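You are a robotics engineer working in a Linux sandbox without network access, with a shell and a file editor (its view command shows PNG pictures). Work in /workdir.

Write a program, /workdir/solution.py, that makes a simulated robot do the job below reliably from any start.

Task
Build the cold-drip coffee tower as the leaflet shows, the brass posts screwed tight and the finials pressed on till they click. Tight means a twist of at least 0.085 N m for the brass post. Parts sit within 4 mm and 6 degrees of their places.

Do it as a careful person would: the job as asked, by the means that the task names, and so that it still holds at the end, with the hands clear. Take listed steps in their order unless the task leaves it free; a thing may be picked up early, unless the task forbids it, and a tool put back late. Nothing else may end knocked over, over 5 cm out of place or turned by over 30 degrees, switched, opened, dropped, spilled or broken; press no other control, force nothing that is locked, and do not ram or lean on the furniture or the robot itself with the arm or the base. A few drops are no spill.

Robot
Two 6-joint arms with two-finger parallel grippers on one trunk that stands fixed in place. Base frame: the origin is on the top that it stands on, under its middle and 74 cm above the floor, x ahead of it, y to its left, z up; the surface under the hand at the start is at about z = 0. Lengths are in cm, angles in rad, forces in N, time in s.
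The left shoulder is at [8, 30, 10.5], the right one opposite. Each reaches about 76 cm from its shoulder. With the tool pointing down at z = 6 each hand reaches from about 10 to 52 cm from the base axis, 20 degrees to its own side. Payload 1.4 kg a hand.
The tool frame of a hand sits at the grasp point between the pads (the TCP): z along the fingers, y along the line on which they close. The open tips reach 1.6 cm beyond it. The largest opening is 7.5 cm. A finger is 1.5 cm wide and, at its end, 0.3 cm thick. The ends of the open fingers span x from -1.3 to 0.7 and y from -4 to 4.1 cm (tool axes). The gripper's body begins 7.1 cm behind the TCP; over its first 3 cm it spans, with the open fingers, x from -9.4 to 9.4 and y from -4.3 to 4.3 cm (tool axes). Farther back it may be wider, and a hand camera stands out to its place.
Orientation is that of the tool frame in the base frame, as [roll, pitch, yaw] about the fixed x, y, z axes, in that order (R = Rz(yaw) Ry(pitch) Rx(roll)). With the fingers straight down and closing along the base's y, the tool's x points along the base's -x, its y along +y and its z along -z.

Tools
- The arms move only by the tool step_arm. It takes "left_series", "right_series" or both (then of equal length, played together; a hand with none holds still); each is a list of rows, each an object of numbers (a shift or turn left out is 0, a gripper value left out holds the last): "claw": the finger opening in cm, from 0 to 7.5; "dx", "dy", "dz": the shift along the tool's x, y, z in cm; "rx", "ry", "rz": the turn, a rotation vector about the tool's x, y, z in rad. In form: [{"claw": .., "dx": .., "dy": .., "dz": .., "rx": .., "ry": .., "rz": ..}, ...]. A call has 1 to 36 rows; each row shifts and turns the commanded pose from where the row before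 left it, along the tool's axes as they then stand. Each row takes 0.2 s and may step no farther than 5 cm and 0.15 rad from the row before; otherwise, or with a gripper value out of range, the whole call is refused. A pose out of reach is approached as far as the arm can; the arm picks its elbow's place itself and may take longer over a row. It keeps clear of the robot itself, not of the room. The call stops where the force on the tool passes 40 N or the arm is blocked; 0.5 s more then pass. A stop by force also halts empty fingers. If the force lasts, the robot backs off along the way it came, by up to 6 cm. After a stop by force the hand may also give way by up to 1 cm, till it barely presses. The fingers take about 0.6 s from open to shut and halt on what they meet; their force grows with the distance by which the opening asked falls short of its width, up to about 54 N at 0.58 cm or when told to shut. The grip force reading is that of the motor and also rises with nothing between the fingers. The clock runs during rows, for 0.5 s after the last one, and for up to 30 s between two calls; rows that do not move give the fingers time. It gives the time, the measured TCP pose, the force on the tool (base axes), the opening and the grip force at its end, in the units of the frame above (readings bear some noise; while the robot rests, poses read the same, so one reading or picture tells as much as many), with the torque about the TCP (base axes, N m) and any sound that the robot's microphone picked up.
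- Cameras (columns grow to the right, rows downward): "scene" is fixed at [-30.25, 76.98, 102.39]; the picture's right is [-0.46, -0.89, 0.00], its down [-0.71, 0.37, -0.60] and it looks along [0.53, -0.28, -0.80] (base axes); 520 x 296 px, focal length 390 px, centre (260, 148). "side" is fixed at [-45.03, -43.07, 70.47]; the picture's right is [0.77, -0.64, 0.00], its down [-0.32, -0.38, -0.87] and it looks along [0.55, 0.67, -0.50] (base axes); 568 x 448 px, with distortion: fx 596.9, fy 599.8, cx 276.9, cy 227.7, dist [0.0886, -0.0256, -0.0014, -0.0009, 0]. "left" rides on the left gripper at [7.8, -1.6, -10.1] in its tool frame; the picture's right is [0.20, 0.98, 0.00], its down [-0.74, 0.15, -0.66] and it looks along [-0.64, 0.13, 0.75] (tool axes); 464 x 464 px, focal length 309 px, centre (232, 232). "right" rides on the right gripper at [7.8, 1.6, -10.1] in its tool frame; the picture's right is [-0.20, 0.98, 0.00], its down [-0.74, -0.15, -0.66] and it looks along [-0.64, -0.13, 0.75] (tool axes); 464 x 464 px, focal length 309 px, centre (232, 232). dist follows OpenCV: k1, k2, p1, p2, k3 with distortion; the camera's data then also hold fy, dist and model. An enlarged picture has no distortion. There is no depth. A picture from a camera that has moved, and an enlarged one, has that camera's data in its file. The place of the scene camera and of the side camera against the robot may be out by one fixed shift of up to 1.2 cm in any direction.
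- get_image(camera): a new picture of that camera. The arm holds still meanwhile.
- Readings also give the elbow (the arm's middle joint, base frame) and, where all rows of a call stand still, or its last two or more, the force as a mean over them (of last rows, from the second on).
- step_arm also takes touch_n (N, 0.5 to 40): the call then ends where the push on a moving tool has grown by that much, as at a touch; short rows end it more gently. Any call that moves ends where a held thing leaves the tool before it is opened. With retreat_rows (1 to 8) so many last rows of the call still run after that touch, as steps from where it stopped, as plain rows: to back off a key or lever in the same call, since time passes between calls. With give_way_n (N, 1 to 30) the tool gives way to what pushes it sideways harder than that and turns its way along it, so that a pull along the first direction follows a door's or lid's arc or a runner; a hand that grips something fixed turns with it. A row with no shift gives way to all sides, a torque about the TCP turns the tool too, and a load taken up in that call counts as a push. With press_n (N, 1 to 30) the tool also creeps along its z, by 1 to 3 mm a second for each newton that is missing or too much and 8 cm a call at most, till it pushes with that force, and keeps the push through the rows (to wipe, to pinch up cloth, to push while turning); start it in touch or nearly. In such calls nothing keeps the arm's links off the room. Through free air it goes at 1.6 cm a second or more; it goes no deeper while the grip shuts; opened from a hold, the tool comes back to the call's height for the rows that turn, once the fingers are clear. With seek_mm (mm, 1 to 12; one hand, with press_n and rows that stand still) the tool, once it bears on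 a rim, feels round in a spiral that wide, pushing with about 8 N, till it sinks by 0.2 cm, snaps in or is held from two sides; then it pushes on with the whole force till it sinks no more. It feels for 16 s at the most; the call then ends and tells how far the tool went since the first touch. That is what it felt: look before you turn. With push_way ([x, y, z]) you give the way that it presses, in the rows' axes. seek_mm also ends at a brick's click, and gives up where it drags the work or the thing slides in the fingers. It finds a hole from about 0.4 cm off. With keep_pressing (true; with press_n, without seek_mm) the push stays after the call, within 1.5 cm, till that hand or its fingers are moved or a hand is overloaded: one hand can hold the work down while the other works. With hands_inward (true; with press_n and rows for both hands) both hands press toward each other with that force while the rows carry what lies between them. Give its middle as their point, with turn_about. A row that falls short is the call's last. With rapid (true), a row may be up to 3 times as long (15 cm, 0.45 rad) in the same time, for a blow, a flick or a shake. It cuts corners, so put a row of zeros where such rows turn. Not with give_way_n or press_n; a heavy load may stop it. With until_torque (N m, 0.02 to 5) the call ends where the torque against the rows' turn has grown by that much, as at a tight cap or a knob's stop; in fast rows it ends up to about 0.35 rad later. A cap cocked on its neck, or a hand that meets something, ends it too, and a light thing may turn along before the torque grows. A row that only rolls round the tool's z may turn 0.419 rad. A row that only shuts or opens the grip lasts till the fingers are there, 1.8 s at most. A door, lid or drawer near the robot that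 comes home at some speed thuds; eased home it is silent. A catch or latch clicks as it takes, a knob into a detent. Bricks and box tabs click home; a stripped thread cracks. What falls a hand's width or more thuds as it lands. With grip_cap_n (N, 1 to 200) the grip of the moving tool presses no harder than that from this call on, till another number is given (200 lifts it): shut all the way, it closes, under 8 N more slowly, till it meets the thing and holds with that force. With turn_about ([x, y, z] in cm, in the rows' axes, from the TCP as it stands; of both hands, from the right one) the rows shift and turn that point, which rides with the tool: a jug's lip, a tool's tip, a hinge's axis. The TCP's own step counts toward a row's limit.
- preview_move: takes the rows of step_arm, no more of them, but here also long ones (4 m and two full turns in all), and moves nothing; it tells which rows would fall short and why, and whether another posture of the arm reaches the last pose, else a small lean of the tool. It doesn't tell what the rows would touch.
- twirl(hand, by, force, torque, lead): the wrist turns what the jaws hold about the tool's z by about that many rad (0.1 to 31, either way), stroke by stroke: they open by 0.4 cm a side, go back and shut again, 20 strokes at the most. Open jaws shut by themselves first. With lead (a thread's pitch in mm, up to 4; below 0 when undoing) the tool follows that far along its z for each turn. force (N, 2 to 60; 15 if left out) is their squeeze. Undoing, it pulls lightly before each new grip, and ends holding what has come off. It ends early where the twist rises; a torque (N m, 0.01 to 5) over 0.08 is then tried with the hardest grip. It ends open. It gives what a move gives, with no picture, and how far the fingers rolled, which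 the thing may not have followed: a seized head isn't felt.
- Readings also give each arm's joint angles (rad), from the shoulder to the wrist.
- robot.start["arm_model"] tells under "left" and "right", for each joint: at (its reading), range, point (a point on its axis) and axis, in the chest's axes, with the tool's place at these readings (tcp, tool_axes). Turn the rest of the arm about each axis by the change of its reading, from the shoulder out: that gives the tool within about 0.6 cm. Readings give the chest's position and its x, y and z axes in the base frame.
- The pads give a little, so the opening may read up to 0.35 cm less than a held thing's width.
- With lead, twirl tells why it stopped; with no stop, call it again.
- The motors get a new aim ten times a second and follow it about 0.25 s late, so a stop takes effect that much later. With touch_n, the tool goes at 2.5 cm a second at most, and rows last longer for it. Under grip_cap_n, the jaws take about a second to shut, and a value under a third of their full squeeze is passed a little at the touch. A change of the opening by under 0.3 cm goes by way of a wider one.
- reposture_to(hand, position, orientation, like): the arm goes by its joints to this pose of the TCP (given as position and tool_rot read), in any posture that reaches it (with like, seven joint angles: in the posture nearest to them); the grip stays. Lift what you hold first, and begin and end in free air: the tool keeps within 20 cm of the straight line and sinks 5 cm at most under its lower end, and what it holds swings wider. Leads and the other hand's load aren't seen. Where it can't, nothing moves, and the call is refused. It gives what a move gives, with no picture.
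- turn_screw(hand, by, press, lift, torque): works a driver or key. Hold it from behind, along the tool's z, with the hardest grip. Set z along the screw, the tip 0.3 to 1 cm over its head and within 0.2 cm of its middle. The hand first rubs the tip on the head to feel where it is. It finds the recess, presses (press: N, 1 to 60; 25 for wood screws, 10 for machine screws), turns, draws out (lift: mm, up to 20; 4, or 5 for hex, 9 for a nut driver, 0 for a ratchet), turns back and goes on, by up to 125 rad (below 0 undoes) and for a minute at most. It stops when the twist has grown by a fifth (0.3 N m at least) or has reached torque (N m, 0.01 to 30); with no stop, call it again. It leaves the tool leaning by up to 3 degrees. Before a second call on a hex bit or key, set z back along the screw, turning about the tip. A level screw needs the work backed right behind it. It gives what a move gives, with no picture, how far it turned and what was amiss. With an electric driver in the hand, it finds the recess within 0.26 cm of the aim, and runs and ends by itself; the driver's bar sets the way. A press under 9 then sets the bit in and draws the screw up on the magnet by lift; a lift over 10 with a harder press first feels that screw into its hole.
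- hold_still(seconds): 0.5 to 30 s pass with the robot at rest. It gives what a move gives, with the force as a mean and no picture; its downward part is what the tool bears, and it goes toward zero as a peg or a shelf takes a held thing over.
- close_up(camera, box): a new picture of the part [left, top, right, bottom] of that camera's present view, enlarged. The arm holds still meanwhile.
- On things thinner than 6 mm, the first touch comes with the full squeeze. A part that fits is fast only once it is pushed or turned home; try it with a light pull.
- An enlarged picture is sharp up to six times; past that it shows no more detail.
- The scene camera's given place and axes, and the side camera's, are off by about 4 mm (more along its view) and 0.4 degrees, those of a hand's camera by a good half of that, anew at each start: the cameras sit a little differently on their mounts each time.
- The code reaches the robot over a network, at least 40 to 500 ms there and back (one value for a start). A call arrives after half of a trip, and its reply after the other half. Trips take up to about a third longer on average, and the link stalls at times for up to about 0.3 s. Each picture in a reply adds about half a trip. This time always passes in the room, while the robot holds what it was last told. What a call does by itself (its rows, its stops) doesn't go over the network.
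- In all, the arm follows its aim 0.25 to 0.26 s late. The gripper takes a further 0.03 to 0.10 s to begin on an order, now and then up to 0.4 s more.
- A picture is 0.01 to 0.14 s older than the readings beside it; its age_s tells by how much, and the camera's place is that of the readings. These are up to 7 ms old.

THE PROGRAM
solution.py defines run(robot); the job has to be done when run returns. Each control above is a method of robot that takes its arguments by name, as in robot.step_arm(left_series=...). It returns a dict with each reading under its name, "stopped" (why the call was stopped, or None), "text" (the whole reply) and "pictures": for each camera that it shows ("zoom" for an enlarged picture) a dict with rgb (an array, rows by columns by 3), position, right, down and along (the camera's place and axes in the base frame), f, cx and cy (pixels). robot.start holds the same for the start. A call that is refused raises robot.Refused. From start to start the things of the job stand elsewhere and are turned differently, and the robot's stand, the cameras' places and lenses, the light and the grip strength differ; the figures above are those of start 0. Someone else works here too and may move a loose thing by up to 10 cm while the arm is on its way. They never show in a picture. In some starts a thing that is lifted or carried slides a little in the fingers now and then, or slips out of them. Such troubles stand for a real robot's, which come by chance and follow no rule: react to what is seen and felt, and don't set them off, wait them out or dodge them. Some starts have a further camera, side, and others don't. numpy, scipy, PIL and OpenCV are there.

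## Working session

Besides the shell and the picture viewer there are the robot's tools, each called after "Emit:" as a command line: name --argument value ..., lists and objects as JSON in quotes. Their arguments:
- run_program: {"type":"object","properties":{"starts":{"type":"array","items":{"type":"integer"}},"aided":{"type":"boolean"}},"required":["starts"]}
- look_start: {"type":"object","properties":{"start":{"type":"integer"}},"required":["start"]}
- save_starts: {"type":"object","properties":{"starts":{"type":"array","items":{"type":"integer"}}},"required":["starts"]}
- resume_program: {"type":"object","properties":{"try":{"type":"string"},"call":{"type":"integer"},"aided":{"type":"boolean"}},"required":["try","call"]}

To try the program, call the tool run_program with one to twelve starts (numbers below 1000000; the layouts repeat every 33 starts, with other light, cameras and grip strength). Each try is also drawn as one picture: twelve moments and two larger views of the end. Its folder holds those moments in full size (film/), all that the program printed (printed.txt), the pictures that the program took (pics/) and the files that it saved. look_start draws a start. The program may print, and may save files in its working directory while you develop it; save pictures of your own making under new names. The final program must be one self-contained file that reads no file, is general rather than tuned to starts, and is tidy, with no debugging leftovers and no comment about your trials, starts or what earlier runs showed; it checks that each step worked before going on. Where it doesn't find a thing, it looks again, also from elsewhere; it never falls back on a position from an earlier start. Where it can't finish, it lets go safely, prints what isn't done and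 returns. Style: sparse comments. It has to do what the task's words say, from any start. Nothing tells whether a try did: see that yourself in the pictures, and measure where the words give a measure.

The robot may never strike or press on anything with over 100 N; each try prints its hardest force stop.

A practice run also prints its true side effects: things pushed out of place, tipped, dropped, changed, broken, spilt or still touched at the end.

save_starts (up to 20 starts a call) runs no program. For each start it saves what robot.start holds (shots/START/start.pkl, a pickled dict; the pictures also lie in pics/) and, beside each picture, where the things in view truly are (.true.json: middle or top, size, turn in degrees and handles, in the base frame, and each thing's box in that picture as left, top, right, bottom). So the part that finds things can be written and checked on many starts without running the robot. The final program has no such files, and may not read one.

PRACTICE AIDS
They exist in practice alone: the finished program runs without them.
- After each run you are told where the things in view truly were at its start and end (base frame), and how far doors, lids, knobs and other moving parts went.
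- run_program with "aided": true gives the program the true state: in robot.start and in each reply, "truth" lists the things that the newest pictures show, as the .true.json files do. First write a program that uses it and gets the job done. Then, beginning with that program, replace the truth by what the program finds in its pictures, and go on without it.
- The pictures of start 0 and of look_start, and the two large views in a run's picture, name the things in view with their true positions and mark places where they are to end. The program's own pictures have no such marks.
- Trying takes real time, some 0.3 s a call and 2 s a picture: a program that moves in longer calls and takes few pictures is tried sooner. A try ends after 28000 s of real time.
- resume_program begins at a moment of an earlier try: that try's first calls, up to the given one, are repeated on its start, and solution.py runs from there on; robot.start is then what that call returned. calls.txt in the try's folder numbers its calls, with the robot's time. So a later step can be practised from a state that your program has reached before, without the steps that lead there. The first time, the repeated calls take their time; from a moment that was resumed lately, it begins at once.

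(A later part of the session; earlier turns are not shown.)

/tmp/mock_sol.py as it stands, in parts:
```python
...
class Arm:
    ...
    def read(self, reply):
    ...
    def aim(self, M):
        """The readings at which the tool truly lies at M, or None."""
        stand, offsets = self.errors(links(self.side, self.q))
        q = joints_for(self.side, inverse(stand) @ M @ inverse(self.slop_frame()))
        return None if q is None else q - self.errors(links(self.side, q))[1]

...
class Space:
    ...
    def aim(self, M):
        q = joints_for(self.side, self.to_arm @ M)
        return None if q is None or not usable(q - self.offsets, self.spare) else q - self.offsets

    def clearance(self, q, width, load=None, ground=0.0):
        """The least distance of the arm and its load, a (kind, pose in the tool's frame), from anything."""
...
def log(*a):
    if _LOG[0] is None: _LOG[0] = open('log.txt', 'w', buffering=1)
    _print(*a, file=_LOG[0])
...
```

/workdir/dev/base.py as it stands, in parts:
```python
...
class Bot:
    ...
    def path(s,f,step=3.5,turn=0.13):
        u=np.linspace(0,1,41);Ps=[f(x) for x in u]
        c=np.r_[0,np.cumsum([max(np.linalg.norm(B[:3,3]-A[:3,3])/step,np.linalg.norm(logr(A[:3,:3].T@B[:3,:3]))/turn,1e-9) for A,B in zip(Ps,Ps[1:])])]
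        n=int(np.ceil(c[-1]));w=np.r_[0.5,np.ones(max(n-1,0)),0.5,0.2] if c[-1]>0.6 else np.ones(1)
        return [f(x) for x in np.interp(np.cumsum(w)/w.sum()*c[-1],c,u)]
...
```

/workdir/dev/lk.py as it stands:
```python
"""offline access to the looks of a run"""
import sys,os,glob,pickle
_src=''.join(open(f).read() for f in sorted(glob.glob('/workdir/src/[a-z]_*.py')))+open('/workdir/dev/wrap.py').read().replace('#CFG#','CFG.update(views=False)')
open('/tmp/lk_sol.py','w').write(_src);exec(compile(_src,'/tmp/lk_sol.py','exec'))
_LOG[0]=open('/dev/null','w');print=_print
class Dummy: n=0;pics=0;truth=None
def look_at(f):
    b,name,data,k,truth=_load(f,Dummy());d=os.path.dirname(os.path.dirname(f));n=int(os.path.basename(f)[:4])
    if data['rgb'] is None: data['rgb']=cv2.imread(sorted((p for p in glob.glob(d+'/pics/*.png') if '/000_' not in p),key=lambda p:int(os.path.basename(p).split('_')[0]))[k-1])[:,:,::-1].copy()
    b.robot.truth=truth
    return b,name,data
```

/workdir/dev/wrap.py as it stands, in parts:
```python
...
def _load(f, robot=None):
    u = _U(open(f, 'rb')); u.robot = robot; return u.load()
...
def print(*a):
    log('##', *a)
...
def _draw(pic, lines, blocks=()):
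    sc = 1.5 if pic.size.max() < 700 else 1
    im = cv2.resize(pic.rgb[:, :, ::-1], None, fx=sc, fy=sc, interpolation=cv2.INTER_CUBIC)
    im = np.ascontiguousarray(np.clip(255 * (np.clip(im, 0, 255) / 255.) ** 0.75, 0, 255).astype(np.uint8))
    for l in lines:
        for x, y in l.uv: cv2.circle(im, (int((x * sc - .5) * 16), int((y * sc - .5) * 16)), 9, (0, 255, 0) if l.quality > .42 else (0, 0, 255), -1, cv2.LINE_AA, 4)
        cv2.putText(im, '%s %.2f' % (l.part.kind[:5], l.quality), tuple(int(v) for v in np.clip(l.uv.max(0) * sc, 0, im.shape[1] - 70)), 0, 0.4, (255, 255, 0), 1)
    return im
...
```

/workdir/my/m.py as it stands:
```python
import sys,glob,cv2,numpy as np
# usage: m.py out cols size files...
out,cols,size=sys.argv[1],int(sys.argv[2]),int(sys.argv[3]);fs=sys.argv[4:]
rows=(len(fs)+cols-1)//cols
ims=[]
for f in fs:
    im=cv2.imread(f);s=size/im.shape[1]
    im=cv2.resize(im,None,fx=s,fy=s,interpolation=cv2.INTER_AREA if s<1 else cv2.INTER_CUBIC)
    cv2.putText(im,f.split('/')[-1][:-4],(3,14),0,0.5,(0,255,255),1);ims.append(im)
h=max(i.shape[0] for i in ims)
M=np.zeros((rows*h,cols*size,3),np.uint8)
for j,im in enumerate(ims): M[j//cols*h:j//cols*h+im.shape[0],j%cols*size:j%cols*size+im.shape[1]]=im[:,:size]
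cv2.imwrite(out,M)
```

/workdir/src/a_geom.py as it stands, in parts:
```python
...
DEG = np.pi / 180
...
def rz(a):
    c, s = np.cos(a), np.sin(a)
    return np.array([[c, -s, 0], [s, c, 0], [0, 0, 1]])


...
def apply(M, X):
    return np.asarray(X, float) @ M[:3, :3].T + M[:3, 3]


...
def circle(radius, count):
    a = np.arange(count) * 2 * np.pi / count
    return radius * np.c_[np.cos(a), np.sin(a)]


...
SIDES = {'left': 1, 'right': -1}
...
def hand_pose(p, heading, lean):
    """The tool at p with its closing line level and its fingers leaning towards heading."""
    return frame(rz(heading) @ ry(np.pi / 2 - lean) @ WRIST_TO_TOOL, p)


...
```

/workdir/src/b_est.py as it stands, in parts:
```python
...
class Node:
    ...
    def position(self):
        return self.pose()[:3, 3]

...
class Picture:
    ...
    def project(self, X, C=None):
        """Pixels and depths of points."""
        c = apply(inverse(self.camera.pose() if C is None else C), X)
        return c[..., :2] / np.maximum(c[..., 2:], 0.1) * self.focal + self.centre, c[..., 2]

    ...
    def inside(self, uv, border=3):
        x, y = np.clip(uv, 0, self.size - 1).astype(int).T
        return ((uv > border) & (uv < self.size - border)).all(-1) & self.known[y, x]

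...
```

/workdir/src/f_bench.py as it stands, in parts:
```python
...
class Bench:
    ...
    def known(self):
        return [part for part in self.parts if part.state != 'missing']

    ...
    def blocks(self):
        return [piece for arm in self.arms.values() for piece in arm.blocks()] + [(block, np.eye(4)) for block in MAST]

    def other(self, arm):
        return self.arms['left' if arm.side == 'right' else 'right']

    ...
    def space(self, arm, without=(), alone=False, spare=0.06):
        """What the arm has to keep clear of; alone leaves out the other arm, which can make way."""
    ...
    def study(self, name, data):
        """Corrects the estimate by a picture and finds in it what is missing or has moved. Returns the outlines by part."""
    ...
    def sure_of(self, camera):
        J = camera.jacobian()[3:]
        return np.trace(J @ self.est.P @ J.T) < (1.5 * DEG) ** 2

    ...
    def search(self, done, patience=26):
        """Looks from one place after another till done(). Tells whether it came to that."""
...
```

```bash
cd /workdir; awk '/^STEP 0/{p=1} p' runs/022_start11/log.txt | grep -v 'held est' | head -22 | cut -c1-420; grep -B1 -A3 SURVEY runs/022_start11/log.txt | cut -c1-900 | head -2; echo; grep -B8 -A8 '^STEP 1' runs/022_start5/log.txt | cut -c1-250; grep SURVEY runs/022_start5/log.txt
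```

```text
STEP 0 brass call 24 t 48.2 cpu 20
 > plan  Place(brass [ 42.12 -12.81   2.69]) 
 < plan [St(r brass h65 lean22 cost0.6 at [30.11  1.56  0.78]) .. St(r brass h24 lean22 cost0.6 at [ 42.12 -12.81   2.69])]  cpu2.5
 > take St(r brass h65 lean22 cost0.6 at [30.11  1.56  0.78])
   25 t54 step r n6 claw 4.1  [29.16, -1.05, 18.7] F [2.1, 2.7, 3.1] Tz 0.03 w 4.12 0.1 stopped in row 6 (right hand): the arm was blocked (forearm on the other arm); the commanded pose is now the measured one right hand out of reach, approached as far as the arm can: row 5 (row 5: the arm would meet the other arm; short by 0.9 cm and 0.017 rad) | the left forearm leant on something, up to 18 N | stops so far: 1 | st
## the right arm was stopped: stopped in row 6 (right hand): the arm was blocked (forearm on the other arm); the commanded pose is now the measured one; trying again
 > plan  Place(brass [ 42.12 -12.81   2.69]) 
 < plan [St(r brass h71 lean16 cost0.7 at [30.11  1.56  0.78]) .. St(r brass h24 lean16 cost0.6 at [ 42.12 -12.81   2.69])]  cpu2.0
 > take St(r brass h71 lean16 cost0.7 at [30.11  1.56  0.78])
   26 t58 step r n7 claw 4.1  [27.48, -0.6, 19.68] F [2.5, 3.1, 3.0] Tz 0.04 w 4.12 0.2 stopped in row 6 (right hand): the arm was blocked (forearm on the other arm); the commanded pose is now the measured one right hand out of reach, approached as far as the arm can: row 5 (row 5: the arm would meet the other arm; short by 0.7 cm and 0.017 rad) | the right forearm leant on something, up to 18 N | stops so far: 2 | s
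## the right arm was stopped: stopped in row 6 (right hand): the arm was blocked (forearm on the other arm); the commanded pose is now the measured one; trying again
 > plan  Place(brass [ 42.12 -12.81   2.69]) 
 < plan [St(r brass h65 lean22 cost0.6 at [30.11  1.56  0.78]) .. St(r brass h24 lean22 cost0.6 at [ 42.12 -12.81   2.69])]  cpu3.3
 > take St(r brass h65 lean22 cost0.6 at [30.11  1.56  0.78])
   27 t63 step r n3 claw 4.1  [27.95, 0.46, 19.38] F [-5.8, -11.2, -0.4] Tz -0.05 w 4.12 0.0  right hand out of reach, approached as far as the arm can: row 2 (row 2: the arm would meet the other arm; short by 0.8 cm and 0.0 rad) | the right forearm leant on something, up to 24 N | stops so far: 2
## the right arm was stopped: out of reach; trying again
 > plan  Place(brass [ 42.12 -12.81   2.69]) 
 < plan [St(r brass h71 lean28 cost0.7 at [30.11  1.56  0.78]) .. St(r brass h24 lean28 cost0.6 at [ 42.12 -12.81   2.69])]  cpu3.1
 > take St(r brass h71 lean28 cost0.7 at [30.11  1.56  0.78])
   28 t70 step r n13 claw 4.1  [29.79, 3.55, 19.34] F [-3.1, -13.4, 0.5] Tz 0.08 w 4.12 0.1  the right forearm leant on something, up to 28 N | stops so far: 2
   29 look right f309 cpu0.3 deckL:0.87/88 deckL:0.89/100 brassL:0.74/58 brassL:0.78/82 brassL:0.77/60 blackL:0.79/22 blackL:0.76/67 blackL:0.80/69 valveL:0.76/100 
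## the brass has to be taken in another way; trying again
   24 look right f309 cpu0.4 baseL:0.86/64 deckL:0.85/32 deckL:0.87/97 beakeL:0.64/55 brassL:0.85/53 brassL:0.86/63 brassL:0.84/41 blackL:0.85/100 blackL:0.71/61 blackL:0.84/57 valveL:0.80/55 
SURVEY 24 t 48.2 pics 17 cpu 20 Part(base [ 36.62 -12.81  -0.04] tilt 0.0) Part(deck [43.93 23.39  1.39] tilt 0.1) Part(deck [43.88  6.3   1.4 ] tilt 0.1) Part(collar [ 19.29 -30.34  -0.  ] tilt 0.0) Part(lid [ 39.54 -32.27  -0.03] tilt 0.1) Part(beaker [ 52.   -18.63   0.03] tilt 0.2) Part(narrow [ 59.59 -32.65  -0.  ] tilt 0.3) Part(wide [15.54 -9.4   0.03] tilt 0.1) Part(spreader [ 18.59 -52.31   0.  ] tilt 0.1) Part(filter [ 47.83 -34.69  -0.  ] tilt 0.2) Part(finial [ 26.69 -39.79  -0.01] tilt 0.0) Part(finial [ 31.43 -27.51  -0.  ] tilt 0.0) Part(finial [ 23.29 -14.03   0.01] tilt 0.1) Part(brass [30.11  1.57  0.78] tilt 0.3) Part(brass [30.81  7.05  0.82] tilt 0.3) Part(brass [31.53 12.54  0.81] tilt 0.3) Part(black [24.52  2.29  0.81] tilt 0.3) Part(black [25.23  7.78  0.83] tilt 0.2) Part(black [26.   13.29  0.81] tilt 0.0) Part(valve [29.58 19.38  1.13] tilt 0.7) yaw 0.1

   78 t183 step r n1 claw 0.0 {'grip_cap_n': 200} [41.92, -13.31, 10.42] F [3.0, 1.1, 3.2] Tz -0.07 w 1.6 51.9  
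   79 t184 step r n23  {'until_torque': 0.16} [41.98, -13.44, 10.42] F [-1.0, 0.5, 0.5] Tz -0.18 w 1.59 51.9 stopped in row 4 (right hand): the torque grew by the amount asked; the commanded pose is now the measured one stopped in row 4 (right hand):
   80 t185 step r n1 claw 3.3  [41.95, -13.51, 10.38] F [0.1, 1.3, 0.7] Tz -0.06 w 3.27 0.1  
   81 t187 step r n6   [41.81, -13.54, 10.31] F [-2.4, -1.7, -1.1] Tz -0.02 w 3.27 0.1  
   82 t189 step r n6   [41.65, -14.07, 16.82] F [-2.4, 0.2, -1.7] Tz -0.04 w 3.27 0.0  
 > confirm right Part(brass [ 41.97 -12.96   2.4 ] tilt 0.1) Place(brass [ 41.97 -12.96   2.4 ])
   83 look right f309 cpu0.3 baseB:0.94/40 deckL:0.90/71 deckL:0.88/96 beakeL:0.77/100 narroL:0.70/77 brassB:0.84/100 
 < confirm None miss [ 0.03  0.   -0.01] tilt 0.2 cpu0.3
STEP 1 brass call 83 t 189.0 cpu 23
 > plan  Place(brass [33.77 -8.19  2.74]) 
 < plan [St(l brass h-29 lean28 cost0.4 at [32.06 14.12  0.8 ]) .. St(l brass h-48 lean28 cost0.9 at [33.77 -8.19  2.74])]  cpu1.5
 > take St(l brass h-29 lean28 cost0.4 at [32.06 14.12  0.8 ])
   84 t193 step l n7 claw 4.1  [31.68, 14.85, 16.82] F [-2.6, 2.4, -1.9] Tz -0.06 w 4.09 0.0  
   85 look left f309 cpu0.4 baseB:0.91/50 deckL:0.90/78 deckL:0.90/73 beakeL:0.80/89 narroL:0.74/100 brassB:0.90/100 brassL:0.82/91 brassL:0.87/76 blackL:0.80/13 blackL:0.80/32 
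   86 t196 step l n8   [31.36, 14.79, 8.38] F [0.7, -0.4, 1.9] Tz -0.02 w 4.09 0.0  
   87 t197 step l n1 claw 0.0 {'grip_cap_n': 200} [31.4, 14.8, 8.35] F [-2.4, 1.1, 2.1] Tz -0.01 w 1.64 51.7  
   88 t199 step l n7   [31.41, 15.02, 16.71] F [-3.2, 1.5, -3.8] Tz 0.06 w 1.64 52.0  
SURVEY 23 t 33.0 pics 16 cpu 17 Part(base [ 36.45 -12.87  -0.01] tilt 0.1) Part(deck [43.77 23.03  1.4 ] tilt 0.1) Part(deck [44.23  5.97  1.4 ] tilt 0.0) Part(collar [ 22.15 -50.28   0.  ] tilt 0.1) Part(lid [ 15.2  -39.63  -0.  ] tilt 0.0) Part(beaker [ 52.44 -19.15   0.04] tilt 0.4) Part(narrow [ 50.5  -10.01   0.02] tilt 0.2) Part(wide [ 35.51 -41.54  -0.02] tilt 0.1) Part(spreader [ 50.06 -47.96  -0.03] tilt 0.0) Part(filter [ 46.79 -37.16  -0.  ] tilt 0.2) Part(finial [ 11.68 -12.22   0.  ] tilt 0.0) Part(finial [13.32  4.63 -0.  ] tilt 0.0) Part(finial [ 24.5  -37.16   0.  ] tilt 0.0) Part(brass [32.32  3.15  0.79] tilt 0.3) Part(brass [32.17  8.69  0.78] tilt 0.3) Part(brass [32.04 14.2   0.81] tilt 0.1) Part(black [26.71  3.02  0.81] tilt 0.5) Part(black [26.57  8.55  0.81] tilt 0.3) Part(black [26.41 14.07  0.82] tilt 0.3) Part(valve [29.04 20.63  1.14] tilt 0.3) yaw -0.5
```

```bash
cd /workdir; cat > /tmp/t1.py <<'E'
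exec(open('/workdir/dev/lk.py').read())
for f,side in (('022/11/ck00','left'),('022/1/ck08','left'),('022/5/ck01','right')):
    b,steps,n=_load('/workdir/data/%s.pkl'%f,Dummy());arm=b.arms[side];space=b.space(arm)
    print(f,arm.position(),arm.q,'other',b.other(arm).position(),'clear now',space.clearance(arm.q,arm.width))
    for a in np.arange(-100,101,20):
        out=[]
        for r in (20,24):
            q=space.aim(hand_pose(arm.foot*[1,1,0]+rz(a*DEG)@(r,0,22),a*DEG,15*DEG));out.append(None if q is None else round(space.clearance(q,arm.width),1))
        print(a,out,end=' ; ')
    print()
E
python /tmp/t1.py; python my/m.py my/a.png 2 900 $(ls runs/022_start11/film/* | sed -n '6p;12p') $(ls runs/022_start5/film/* | sed -n '12p') $(ls runs/022_start1/film/* | sed -n '12p'); ls runs/022_start1/film/
```

```text
022/11/ck00 [27.48 11.03 18.29] [-0.65  0.11 -0.1   1.45  0.03 -0.39] other [ 27.28 -12.77  15.17] clear now 4.308765126259427
-100 [None, None] ; -80 [None, None] ; -60 [None, None] ; -40 [None, None] ; -20 [None, None] ; 0 [None, None] ; 20 [None, None] ; 40 [None, None] ; 60 [None, None] ; 80 [None, None] ; 100 [None, None] ; 
022/1/ck08 [35.72 17.26 24.09] [-0.39  0.07 -0.24  1.35  0.08 -0.14] other [ 26.81 -42.04  21.9 ] clear now 3.5211265830177467
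-100 [None, None] ; -80 [None, None] ; -60 [None, None] ; -40 [None, None] ; -20 [None, None] ; 0 [None, None] ; 20 [None, None] ; 40 [None, None] ; 60 [None, None] ; 80 [None, None] ; 100 [None, None] ; 
022/5/ck01 [ 41.61 -13.5   17.23] [ 0.42  0.54 -0.63  1.51  0.11 -0.38] other [27.71 19.31 18.12] clear now 1.4424992892077881
-100 [None, None] ; -80 [None, None] ; -60 [None, None] ; -40 [None, None] ; -20 [None, None] ; 0 [None, None] ; 20 [None, None] ; 40 [None, None] ; 60 [None, None] ; 80 [None, None] ; 100 [None, None] ; 
00_0s.png
01_42s.png
02_73s.png
03_101s.png
04_131s.png
05_177s.png
06_245s.png
07_318s.png
08_394s.png
09_495s.png
10_645s.png
11_792s.png
```

View /workdir/my/a.png

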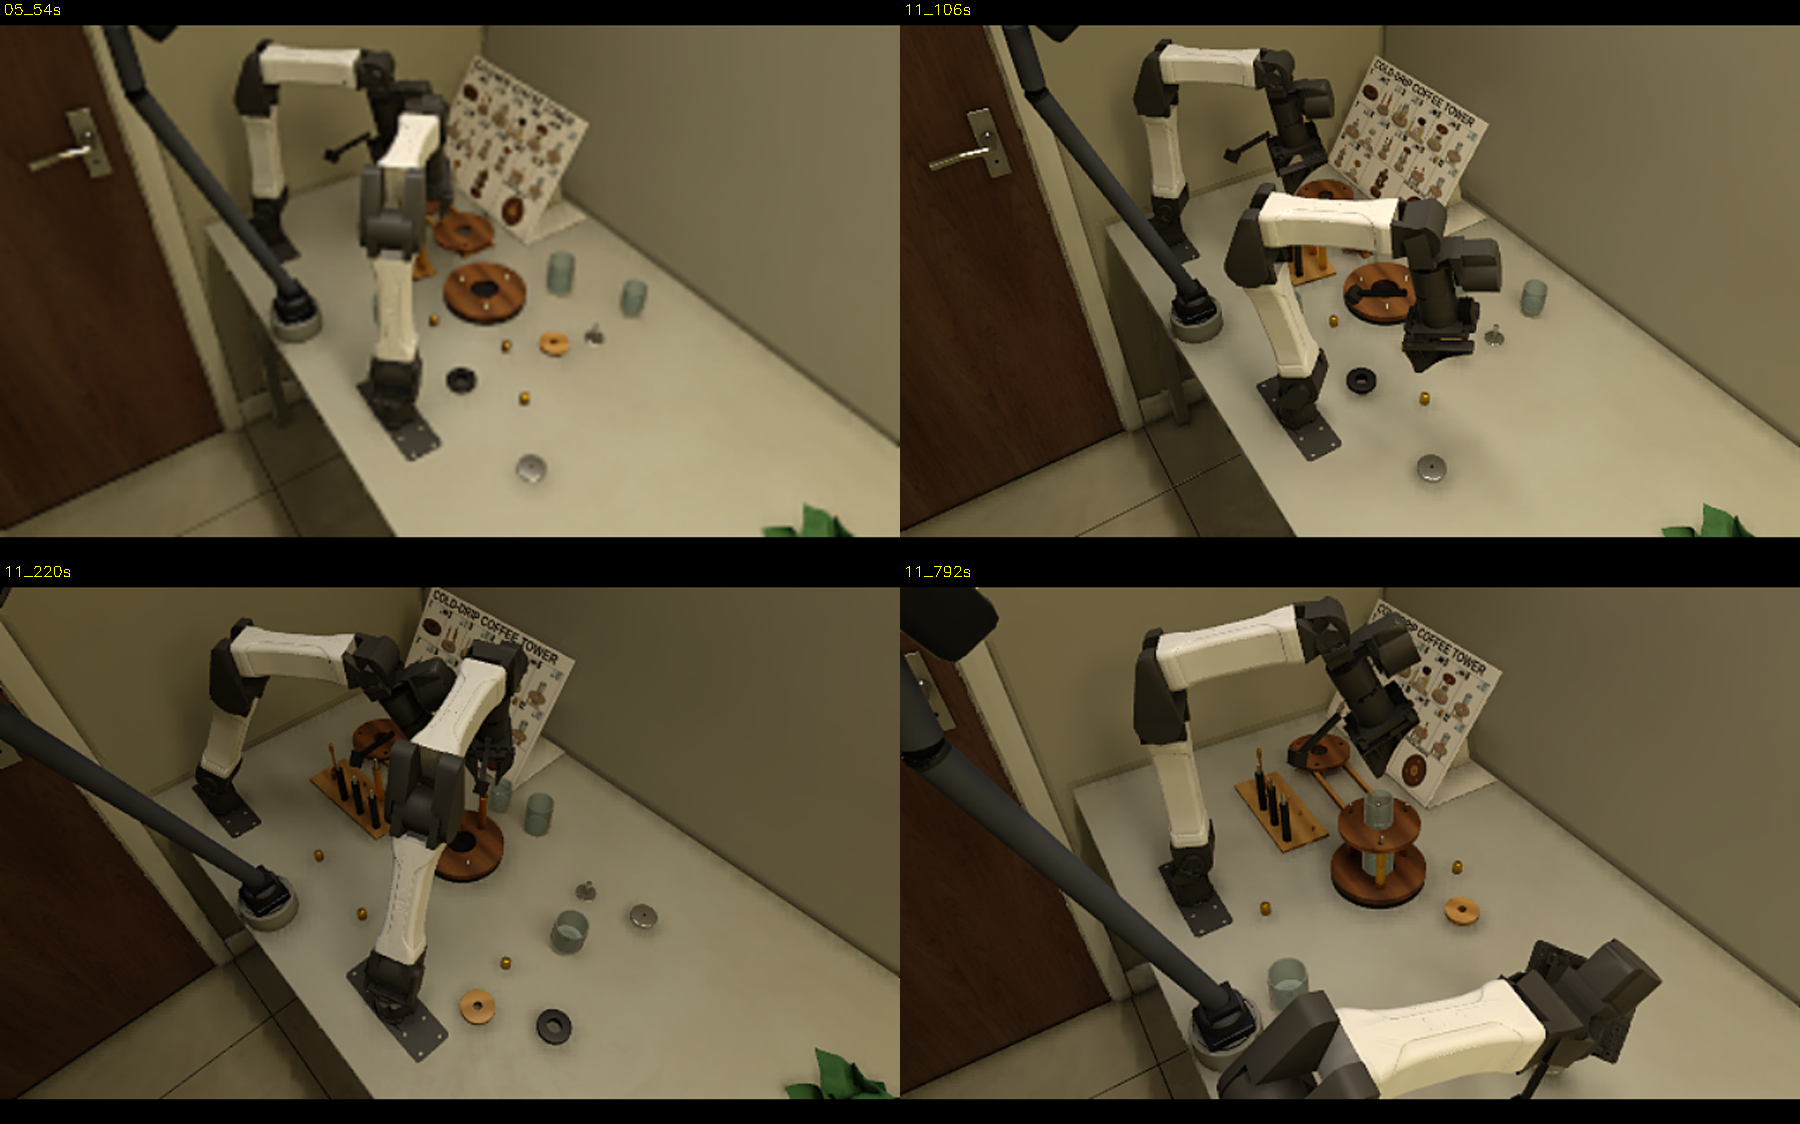

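```bash
cd /workdir; f(){ awk "/^STEP $2 /{p=1} p" runs/022_start$1/log.txt | grep -v 'held est' | sed -n "$3" | cut -c1-${4:-200}; echo ------; }; f 2 3 1,14p; f 4 8 1,22p;  f 4 11 1,12p; f 3 8 1,30p 330; grep -A12 -B10 'deck slipped' runs/022_start7/log.txt | cut -c1-300
```

```text
STEP 3 beaker call 193 t 484.1 cpu 39
 > plan  Place(beaker [36.17 17.01  1.22]) 
 < plan [St(l beaker h-54 lean34 cost1.4 at [ 37.46 -18.45   0.04]) .. St(l beaker h-60 lean34 cost4.3 at [36.17 17.01  1.22])]  cpu1.0
 > take St(l beaker h-54 lean34 cost1.4 at [ 37.46 -18.45   0.04])
   194 t488 step r n11   [10.2, -5.42, 22.48] F [1.1, -1.5, -3.3] Tz 0.03 w 7.52 0.0  
   195 t492 step l n16 claw 7.5  [37.07, -16.8, 17.2] F [-1.9, 2.8, -0.6] Tz 0.06 w 7.48 0.1  
   196 look left f309 cpu0.2 lidL:0.77/100 beakeL:0.83/52 
## the beaker has to be taken in another way; trying again
 > plan  Place(beaker [36.17 17.    1.23]) 
 < plan [St(l beaker h-36 lean34 cost1.5 at [ 37.46 -18.43   0.04]) .. St(l beaker h-60 lean34 cost4.3 at [36.17 17.    1.23])]  cpu1.3
 > take St(l beaker h-36 lean34 cost1.5 at [ 37.46 -18.43   0.04])
   197 t496 step l n5 claw 7.5  [36.46, -16.81, 16.59] F [4.4, -7.7, 2.7] Tz -0.06 w 7.48 0.0  
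   198 look left f309 cpu0.3 lidL:0.76/100 beakeL:0.71/66 
## the beaker has to be taken in another way; trying again
------
STEP 8 spreader call 295 t 694.5 cpu 62
 > plan  Place(spreader [36.37 -3.02 17.01]) 
 < plan [St(r spreader h-66 lean22 cost1.1 at [ 19.16 -41.87  -0.03]) .. St(r spreader h48 lean22 cost1.9 at [36.37 -3.02 17.01])]  cpu1.6
 > take St(r spreader h-66 lean22 cost1.1 at [ 19.16 -41.87  -0.03])
   296 t701 step r n15 claw 7.2  [18.72, -42.12, 12.36] F [0.8, 0.8, 1.7] Tz 0.03 w 7.24 0.1  
   297 look right f309 cpu0.3 spreaL:0.67/100 
   298 t704 step r n9   [18.82, -42.44, 2.98] F [-0.3, 0.8, 2.3] Tz -0.01 w 7.24 0.0  
   299 t705 step r n1 claw 0.0 {'grip_cap_n': 200} [18.83, -42.4, 2.92] F [-0.3, -1.0, -0.4] Tz 0.02 w 0.03 42.2  
   300 t707 step r n1 claw 7.2  [18.84, -42.4, 2.92] F [0.0, -1.1, -0.7] Tz 0.0 w 7.25 0.0  
   301 t709 step r n7   [18.92, -42.4, 12.22] F [-1.7, 1.6, -2.2] Tz -0.02 w 7.25 0.2  
## the fingers missed the spreader; trying again
 > plan  Place(spreader [36.38 -3.03 17.01]) 
 < plan [St(r spreader h-78 lean22 cost1.1 at [ 19.19 -41.89  -0.03]) .. St(r spreader h48 lean22 cost1.9 at [36.38 -3.03 17.01])]  cpu1.5
 > take St(r spreader h-78 lean22 cost1.1 at [ 19.19 -41.89  -0.03])
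   302 t712 step r n4 claw 7.2  [19.0, -42.18, 12.21] F [-1.9, 0.5, -2.0] Tz 0.01 w 7.25 0.1  
   303 look right f309 cpu0.6 spreaL:0.01/100 
## the spreader has to be taken in another way; trying again
 > plan  Place(spreader [36.38 -3.03 17.01]) 
 < plan [St(r spreader h-54 lean28 cost1.1 at [ 23.21 -48.34  -0.  ]) .. St(r spreader h36 lean28 cost1.9 at [36.38 -3.03 17.01])]  cpu1.3
 > take St(r spreader h-54 lean28 cost1.1 at [ 23.21 -48.34  -0.  ])
   304 t717 step r n9 claw 7.2  [22.41, -48.84, 12.38] F [2.3, -1.4, 2.0] Tz -0.04 w 7.25 0.0  
   305 look right f309 cpu0.2 spreaL:0.74/87 
------
STEP 11 black call 369 t 818.7 cpu 81
 > plan  Place(black [33.84 -7.73 12.61]) 
 < plan [St(r black h78 lean28 cost1.2 at [18.22 21.62  0.82]) .. St(r black h36 lean28 cost0.5 at [33.84 -7.73 12.61])]  cpu0.6
 > take St(r black h78 lean28 cost1.2 at [18.22 21.62  0.82])
   370 t823 step r n12 claw 4.1  [16.89, 21.68, 19.1] F [-1.6, -6.5, -3.0] Tz -0.06 w 4.05 0.0  
   371 look right f309 cpu0.2 deckL:0.91/91 finiaL:0.89/100 blackL:0.81/70 valveL:0.88/85 
## the black has to be taken in another way; trying again
 > plan  Place(black [33.85 -7.72 12.61]) 
 < plan [St(r black h72 lean28 cost1.2 at [18.22 21.63  0.81]) .. St(r black h36 lean28 cost0.5 at [33.85 -7.72 12.61])]  cpu0.7
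 > take St(r black h72 lean28 cost1.2 at [18.22 21.63  0.81])
   372 t826 step r n3 claw 4.1  [16.83, 21.73, 18.96] F [0.1, -2.5, -1.7] Tz 0.06 w 4.05 0.1  
   373 look right f309 cpu0.2 deckL:0.90/100 finiaL:0.87/100 blackL:0.85/73 valveL:0.89/67 
------
STEP 8 spreader call 325 t 680.8 cpu 65
 > plan  Place(spreader [ 36.37 -13.03  16.93]) 
 < plan [St(r spreader h-12 lean16 cost1.1 at [ 28.56 -34.95  -0.02]) .. St(r spreader h24 lean16 cost1.7 at [ 36.37 -13.03  16.93])]  cpu1.8
 > take St(r spreader h-12 lean16 cost1.1 at [ 28.56 -34.95  -0.02])
   326 t686 step r n10 claw 7.2  [28.18, -35.35, 12.64] F [1.1, 0.0, 1.2] Tz 0.06 w 7.17 0.0  
   327 look right f309 cpu0.4 baseB:0.84/13 lidL:0.83/43 wideL:0.76/34 spreaL:0.76/100 
   328 t688 step r n9   [28.21, -35.57, 3.33] F [0.4, 1.0, 1.2] Tz -0.04 w 7.17 0.1  
   329 t690 step r n1 claw 0.0 {'grip_cap_n': 200} [28.22, -35.63, 3.33] F [-3.3, 2.6, 4.4] Tz -0.06 w 4.61 56.3  
   330 t693 step r n7   [28.18, -35.48, 12.35] F [-1.8, 0.9, -1.8] Tz -0.01 w 0.0 33.0 stopped in row 7 (right hand): the held thing left the tool; the commanded pose is now the measured one stopped in row 7 (right hand): the held thing left the tool; the commanded pose is now the measured one
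## the spreader slipped out of the fingers; trying again
 > peek   
   331 t696 step r n13   [21.69, -37.5, 15.5] F [2.4, -1.3, 0.9] Tz -0.05 w 0.0 33.3  
   332 look right f309 cpu0.6 baseB:0.89/40 lidL:0.73/56 finiaL:0.88/100 finiaL:0.80/100 MISSING spreader
 > peek   
   333 t702 step r n23   [22.68, -35.35, 13.01] F [2.2, -0.5, 1.3] Tz 0.0 w 0.0 32.9  
   334 look right f309 cpu0.5 finiaL:0.60/100 
 > plan  Place(spreader [ 36.38 -13.02  16.93]) 
 < plan [St(r spreader h-24 lean22 cost1.2 at [ 29.53 -32.41  -0.03]) .. St(r spreader h36 lean22 cost1.7 at [ 36.38 -13.02  16.93])]  cpu1.4
 > take St(r spreader h-24 lean22 cost1.2 at [ 29.53 -32.41  -0.03])
   335 t707 step r n9 claw 7.2  [29.15, -32.34, 12.61] F [2.3, -0.9, 1.7] Tz 0.0 w 7.22 0.0  
   336 look right f309 cpu0.3 baseB:0.86/13 lidL:0.82/31 wideL:0.65/57 spreaL:0.74/100 
   337 t710 step r n9   [29.26, -32.37, 3.4] F [-0.3, -0.5, 1.8] Tz 0.07 w 7.22 0.1  
   338 t711 step r n1 claw 0.0 {'grip_cap_n': 200} [29.28, -32.37, 3.38] F [0.8, -0.7, 2.9] Tz 0.01 w 4.66 56.0  
   339 t713 step r n7   [29.39, -32.49, 12.79] F [-0.6, 0.2, -2.9] Tz -0.01 w 4.66 55.7  
 > set_down St(r spreader h48 lean22 cost1.8 at [ 36.39 -13.01  16.93])
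   340 t718 step r n20   [35.62, -12.59, 23.22] F [-3.9, -1.0, -3.8] Tz 0.02 w 4.66 55.8  
   341 look right f309 cpu0.4 deckL:0.88/100 deckB:0.97/26 narroB:0.82/61 wideL:0.66/55 spreaH:0.70/78 filteB:0.75/26 brassB:0.76/13 brassB:0.71/18 
   342 t719 step r n3   [35.6, -13.15, 22.18] F [2.8, 1.7, 2.2] Tz -0.06 w 4.66 55.7  
   343 t721 step r n4   [35.64, -12.76, 21.29] F [2.8, 1.0, 1.0] Tz -0.03 w 4.66 55.9  
   344 look right f772 cpu0.5 deckB:0.84/11 narroB:0.87/47 spreaH:0.47/80 filteB:0.78/5 brassB:0.77/12 brassB:0.81/17 
------
 < confirm None miss [ 0.27  0.07 -0.3 ] tilt 1.0 cpu0.5
STEP 12 deck call 409 t 905.9 cpu 82
 > plan  Place(deck [36.65 37.01 21.41]) 
 < plan [St(l deck h25 lean28 cost1.4 at [44.59 72.73  1.4 ]) .. St(l deck h24 lean28 cost0.4 at [36.65 37.01 21.41])]  cpu0.6
 > take St(l deck h25 lean28 cost1.4 at [44.59 72.73  1.4 ])
   410 t912 step l n16 claw 7.5  [45.43, 68.97, 11.74] F [-5.3, -5.4, -2.0] Tz 0.07 w 7.51 0.1  
   411 look left f309 cpu0.2 deckL:0.87/63 
   412 t915 step l n8   [45.59, 68.32, 3.5] F [-1.9, -2.0, -0.9] Tz -0.02 w 7.51 0.1  
   413 t917 step l n1 claw 0.0 {'grip_cap_n': 200} [45.69, 68.55, 3.57] F [0.4, 0.0, 0.3] Tz 0.01 w 4.99 55.2  
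   414 t919 step l n6   [45.57, 68.62, 11.05] F [-0.8, -1.0, -0.3] Tz -0.02 w 0.0 42.4 stopped in row 6 (left hand): the held thing left the tool; the commanded pose is now the measured one stopped in row 6 (left hand): the held thing left the tool; the commanded pose is now the measured one
## the deck slipped out of the fingers; trying again
 > peek   
   415 t922 step l n8   [24.56, 60.79, 20.1] F [1.5, 3.6, 2.7] Tz -0.04 w 0.0 42.7  
   416 look left f309 cpu0.5 finiaL:0.85/100 valveL:0.79/100 
 > plan  Place(deck [36.63 37.01 21.4 ]) 
 < plan [St(l deck h102 lean34 cost2.8 at [45.73 72.98  1.4 ]) .. St(l deck h-18 lean34 cost0.5 at [36.63 37.01 21.4 ])]  cpu1.8
 > take St(l deck h102 lean34 cost2.8 at [45.73 72.98  1.4 ])
   417 t927 step l n9 claw 7.5  [41.52, 71.29, 11.53] F [-6.4, -3.8, -1.9] Tz -0.03 w 7.5 0.0  
   418 look left f309 cpu0.3 deckL:0.85/58 valveL:0.79/100 
   419 t931 step l n8   [41.1, 71.78, 3.38] F [6.3, 4.5, 0.1] Tz -0.03 w 7.5 0.1  
   420 t932 step l n1 claw 0.0 {'grip_cap_n': 200} [41.3, 71.95, 3.74] F [-6.4, -6.4, -2.3] Tz 0.03 w 5.09 55.0  
   421 t934 step l n6   [41.73, 71.5, 11.59] F [-5.0, -4.8, -2.1] Tz -0.06 w 5.09 54.3  
 > set_down St(l deck h-17 lean34 cost0.5 at [36.63 37.01 21.4 ])
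```

```bash
cd /workdir; python - <<'E'
import re,collections
W=collections.defaultdict(list)
for s in (0,1,2,3,4,5,6,7,8,9,12):
    kind=None
    for l in open(f'/workdir/runs/022_start{s}/log.txt'):
        m=re.match(r' > take St\(. (\w+) h\S+ lean(\d+)',l)
        if m: kind=m.groups()
        m=re.search(r'claw 0.0 .* w (\S+) (\S+)',l)
        if m and kind: W[kind[0]].append(f'{s}:{kind[1]}:{m[1]}');kind=None
for k,v in W.items(): print(k,*v)
E
f(){ awk "/^STEP $2 /{p=1} p" runs/022_start$1/log.txt | grep -v 'held est' | sed -n "$3" | cut -c1-${4:-200}; echo ------; }; f 3 12 1,26p 260;  f 3 3 1,12p; f 8 3 1,12p; grep -E 'STEP|Place' runs/022_start2/log.txt | grep -E 'STEP| plan ' | head -14 | cut -c1-90; grep -o 'SURVEY.*Part(base[^)]*' runs/022_start2/log.txt
```

```text
brass 0:22:1.65 0:22:1.63 0:22:1.61 1:22:1.6 1:22:1.61 1:22:1.59 2:22:1.61 2:22:1.61 2:22:1.64 3:22:1.6 3:22:1.6 3:22:1.58 4:22:1.6 4:16:1.62 4:16:1.56 5:22:1.6 5:28:1.64 6:22:1.61 6:22:1.58 6:22:1.59 7:22:1.59 7:22:1.61 7:22:1.61 8:22:1.62 8:22:1.58 8:22:1.59 9:22:1.59 9:22:1.6 9:22:1.59 12:22:1.58 12:22:1.6 12:22:1.61
beaker 0:4:5.52 1:34:5.45 2:34:5.52 3:28:5.44 3:0:5.45 4:4:5.45 6:0:5.49 7:0:5.42 8:28:5.48 8:0:5.49 9:0:5.55 12:28:5.48
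collar 1:22:5.47 2:10:5.49 3:10:5.37 4:28:5.46 6:10:5.32 7:22:5.36 8:10:5.42 9:10:5.44 12:22:5.31
deck 1:22:4.93 2:22:4.95 2:28:4.9 3:22:4.97 3:45:4.89 4:22:4.99 4:34:4.99 6:22:4.97 6:28:4.97 7:22:5.02 7:28:4.99 7:34:5.09 8:22:5.0 8:28:5.01 9:22:4.96 12:22:4.98 12:28:4.95
narrow 1:40:4.77 2:28:4.7 3:22:4.72 4:22:4.74 6:28:4.68 7:22:4.77 8:34:4.72 9:28:4.75 12:40:4.74
filter 1:28:0.93 2:28:1.0 3:28:0.94 4:28:0.94 6:22:0.95 7:28:0.92 8:4:0.93 8:28:0.95 9:28:0.94 12:28:0.95
spreader 1:45:4.67 1:50:4.68 2:28:4.61 3:16:4.61 3:22:4.66 4:22:0.03 4:28:4.58 6:22:4.7 7:22:4.62 8:22:4.59 12:22:4.6
black 2:28:1.57 2:28:1.57 2:28:1.56 3:28:1.58 3:28:1.54 3:28:1.56 4:28:1.57 4:28:1.57 4:40:1.59 6:28:1.58 6:28:1.57 6:28:1.51 7:28:1.58 7:28:1.54 7:28:1.58 8:28:1.56 8:28:1.57 8:28:1.56 12:28:1.58 12:22:1.56 12:28:1.56
finial 2:40:1.64 4:34:1.69 6:28:1.67 6:34:1.67 7:28:1.68 8:40:1.69 12:34:1.69
STEP 12 deck call 424 t 824.9 cpu 87
 > plan  Place(deck [ 36.44 -12.85  21.38]) 
 < plan [St(l deck h-56 lean45 cost0.8 at [43.87 24.57  1.4 ]) .. St(l deck h-54 lean45 cost1.2 at [ 36.44 -12.85  21.38])]  cpu1.0
 > take St(l deck h-56 lean45 cost0.8 at [43.87 24.57  1.4 ])
   425 t829 step l n11 claw 7.5  [40.22, 22.2, 11.25] F [0.1, 0.4, 1.8] Tz 0.04 w 7.49 0.1  
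   426 look left f309 cpu0.6 baseB:0.90/47 deckL:0.88/55 deckB:0.92/13 collaB:0.74/47 beakeB:0.89/19 narroB:0.50/13 wideL:0.83/20 brassB:0.91/57 brassB:0.93/15 
   427 t832 step l n8   [40.22, 22.02, 3.42] F [-0.1, 0.1, 1.9] Tz 0.01 w 7.49 0.1  
   428 t834 step l n1 claw 0.0 {'grip_cap_n': 200} [40.24, 22.04, 3.39] F [-3.5, -0.1, -0.3] Tz 0.06 w 4.89 56.1  
   429 t836 step l n6   [40.2, 22.18, 10.92] F [0.1, -0.9, -3.6] Tz 0.04 w 4.89 55.8  
 > put_aside left
 > set_down St(l deck h-78 lean45 cost4.9 at [ 30.8 -31.2   0. ])
   430 t838 step r n11   [12.59, -5.88, 23.06] F [0.3, 1.2, 2.1] Tz 0.07 w 3.06 0.0  
## no clear way for the left arm; trying again
 > put_aside left
 > set_down St(l deck h-78 lean45 cost4.9 at [ 30.8 -31.2   0. ])
## no clear way for the left arm; trying again
 > put_aside left
 > set_down St(l deck h-78 lean45 cost4.9 at [ 30.8 -31.2   0. ])
## no clear way for the left arm; trying again
 > put_aside left
 > set_down St(l deck h-84 lean45 cost4.9 at [ 30.8 -31.2   0. ])
   431 t861 step l n24   [37.43, -18.65, 20.67] F [3.6, -5.1, 4.6] Tz 0.02 w 0.0 31.9 stopped in row 17 (left hand): the held thing left the tool; the commanded pose is now the measured one heard: thud, thud | stopped in row 17 (left hand): the held thing left
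## the deck slipped out of the fingers; trying again
 > peek   
   432 t867 step r n19   [28.0, -14.25, 52.72] F [0.6, -2.0, -3.9] Tz 0.04 w 3.06 0.0  heard: thud
   433 t871 step r n18   [33.91, -33.8, 21.88] F [-0.5, -0.1, -0.4] Tz -0.06 w 3.06 0.1  
------
STEP 3 beaker call 205 t 490.1 cpu 40
 > plan  Place(beaker [ 36.49 -12.93   1.23]) 
 < plan [St(r beaker h30 lean28 cost1.0 at [ 53.83 -12.06   0.04]) .. St(r beaker h78 lean28 cost4.1 at [ 36.49 -12.93   1.23])]  cpu1.5
 > take St(r beaker h30 lean28 cost1.0 at [ 53.83 -12.06   0.04])
   206 t495 step r n13 claw 7.5  [52.96, -12.27, 18.22] F [-3.8, -1.6, -1.9] Tz -0.02 w 7.5 0.1  
   207 look right f309 cpu0.3 beakeL:0.77/75 wideL:0.91/12 
   208 t498 step r n9   [53.02, -11.76, 9.01] F [5.6, 1.9, 1.3] Tz 0.02 w 7.5 0.1  
   209 t500 step r n1 claw 0.0 {'grip_cap_n': 25} [52.98, -11.72, 8.98] F [0.3, 1.0, -0.7] Tz 0.02 w 5.44 21.4  
   210 t502 step r n7   [53.03, -11.94, 18.56] F [-6.1, -1.5, -2.4] Tz -0.03 w 5.44 21.6  
 > put_aside right
 > set_down St(r beaker h-42 lean27 cost0.5 at [ 35.6 -45.6   0. ])
   211 t505 step r n12   [34.75, -46.2, 17.99] F [1.5, 0.1, 0.8] Tz 0.04 w 5.44 21.4  
------
STEP 3 beaker call 182 t 469.2 cpu 36
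 > plan  Place(beaker [36.5  26.9   1.24]) 
 < plan [St(l beaker h-6 lean28 cost0.9 at [52.24 24.01  0.02]) .. St(l beaker h36 lean28 cost4.4 at [36.5  26.9   1.24])]  cpu0.9
 > take St(l beaker h-6 lean28 cost0.9 at [52.24 24.01  0.02])
   183 t474 step l n13 claw 7.5  [51.81, 24.28, 17.55] F [5.6, -0.2, 2.2] Tz -0.01 w 7.47 0.0  
   184 look left f309 cpu0.2 beakeL:0.76/71 
   185 t477 step l n9   [51.9, 24.19, 8.82] F [-0.5, -0.6, 1.3] Tz 0.05 w 7.47 0.1  
   186 t478 step l n1 claw 0.0 {'grip_cap_n': 25} [52.0, 24.17, 8.72] F [-3.7, 0.1, -0.7] Tz 0.04 w 5.48 20.8  
   187 t480 step l n7   [52.03, 24.24, 17.83] F [-6.9, 1.2, -4.0] Tz -0.03 w 5.48 20.3  
 > put_aside left
 > set_down St(l beaker h-48 lean27 cost0.6 at [30.8  2.4  0. ])
   188 t484 step r n11   [30.29, -29.91, 21.86] F [-2.7, 0.1, -2.0] Tz 0.03 w 7.49 0.1  
------
STEP 0 brass call 27 t 47.1 cpu 21
 > plan  Place(brass [41.76 17.08  2.69]) 
STEP 1 brass call 83 t 189.6 cpu 28
 > plan  Place(brass [33.59 12.19  2.71]) 
STEP 2 brass call 136 t 334.0 cpu 34
 > plan  Place(brass [33.41 21.73  2.7 ]) 
STEP 3 beaker call 193 t 484.1 cpu 39
 > plan  Place(beaker [36.17 17.01  1.22]) 
 > plan  Place(beaker [36.17 17.    1.23]) 
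 > plan  Place(beaker [36.18 17.    1.22]) 
 > plan  Place(beaker [36.18 17.    1.23]) 
 > plan  Place(beaker [36.18 17.    1.23]) 
STEP 4 collar call 227 t 537.5 cpu 50
 > plan  Place(collar [36.11 17.04  7.92]) 
SURVEY 27 t 47.1 pics 18 cpu 21 Part(base [36.26 17.04 -0.04] tilt 0.0
```

```bash
cd /workdir; cat > /tmp/t2.py <<'E'
exec(open('/workdir/dev/lk.py').read())
ims=[]
for f in sorted(glob.glob('/workdir/data/022/*/looks/*.pkl')):
    if os.path.getsize(f)<1.3e6: continue
    b,name,data=look_at(f)
    if name in SIDES or not b.sure_of(b.cameras[name]): continue
    b.study(name,data);pic=Picture(b.cameras[name],data);uv,z=pic.project(np.array([[0,0,5.]]))
    if not pic.inside(uv,60)[0] or len(b.known())<10 or b.base.sightings<3: continue
    im=_draw(pic,[]);sc=im.shape[1]/pic.size[0]
    for bl,M in b.blocks():
        u,z=pic.project(apply(M,bl.corners));cv2.polylines(im,[cv2.convexHull((u*sc).astype(np.int32))],True,(255,0,255),1)
    for r,z in ((5,0),(5,4),(3.5,8),(3.5,12)):
        u,_=pic.project(np.c_[circle(r,40),np.full(40,z)]);cv2.polylines(im,[(u*sc).astype(np.int32)],True,(0,255,0),1)
    cv2.imwrite('/tmp/mast%d.png'%len(ims),im);ims.append(f);print(f,name,im.shape)
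    if len(ims)==2: break
E
python /tmp/t2.py; python my/m.py my/a.png 2 980 /tmp/mast[01].png
```

```text
/workdir/data/022/12/looks/0030.pkl side (758, 797, 3)
/workdir/data/022/3/looks/0463.pkl side (865, 1095, 3)
```

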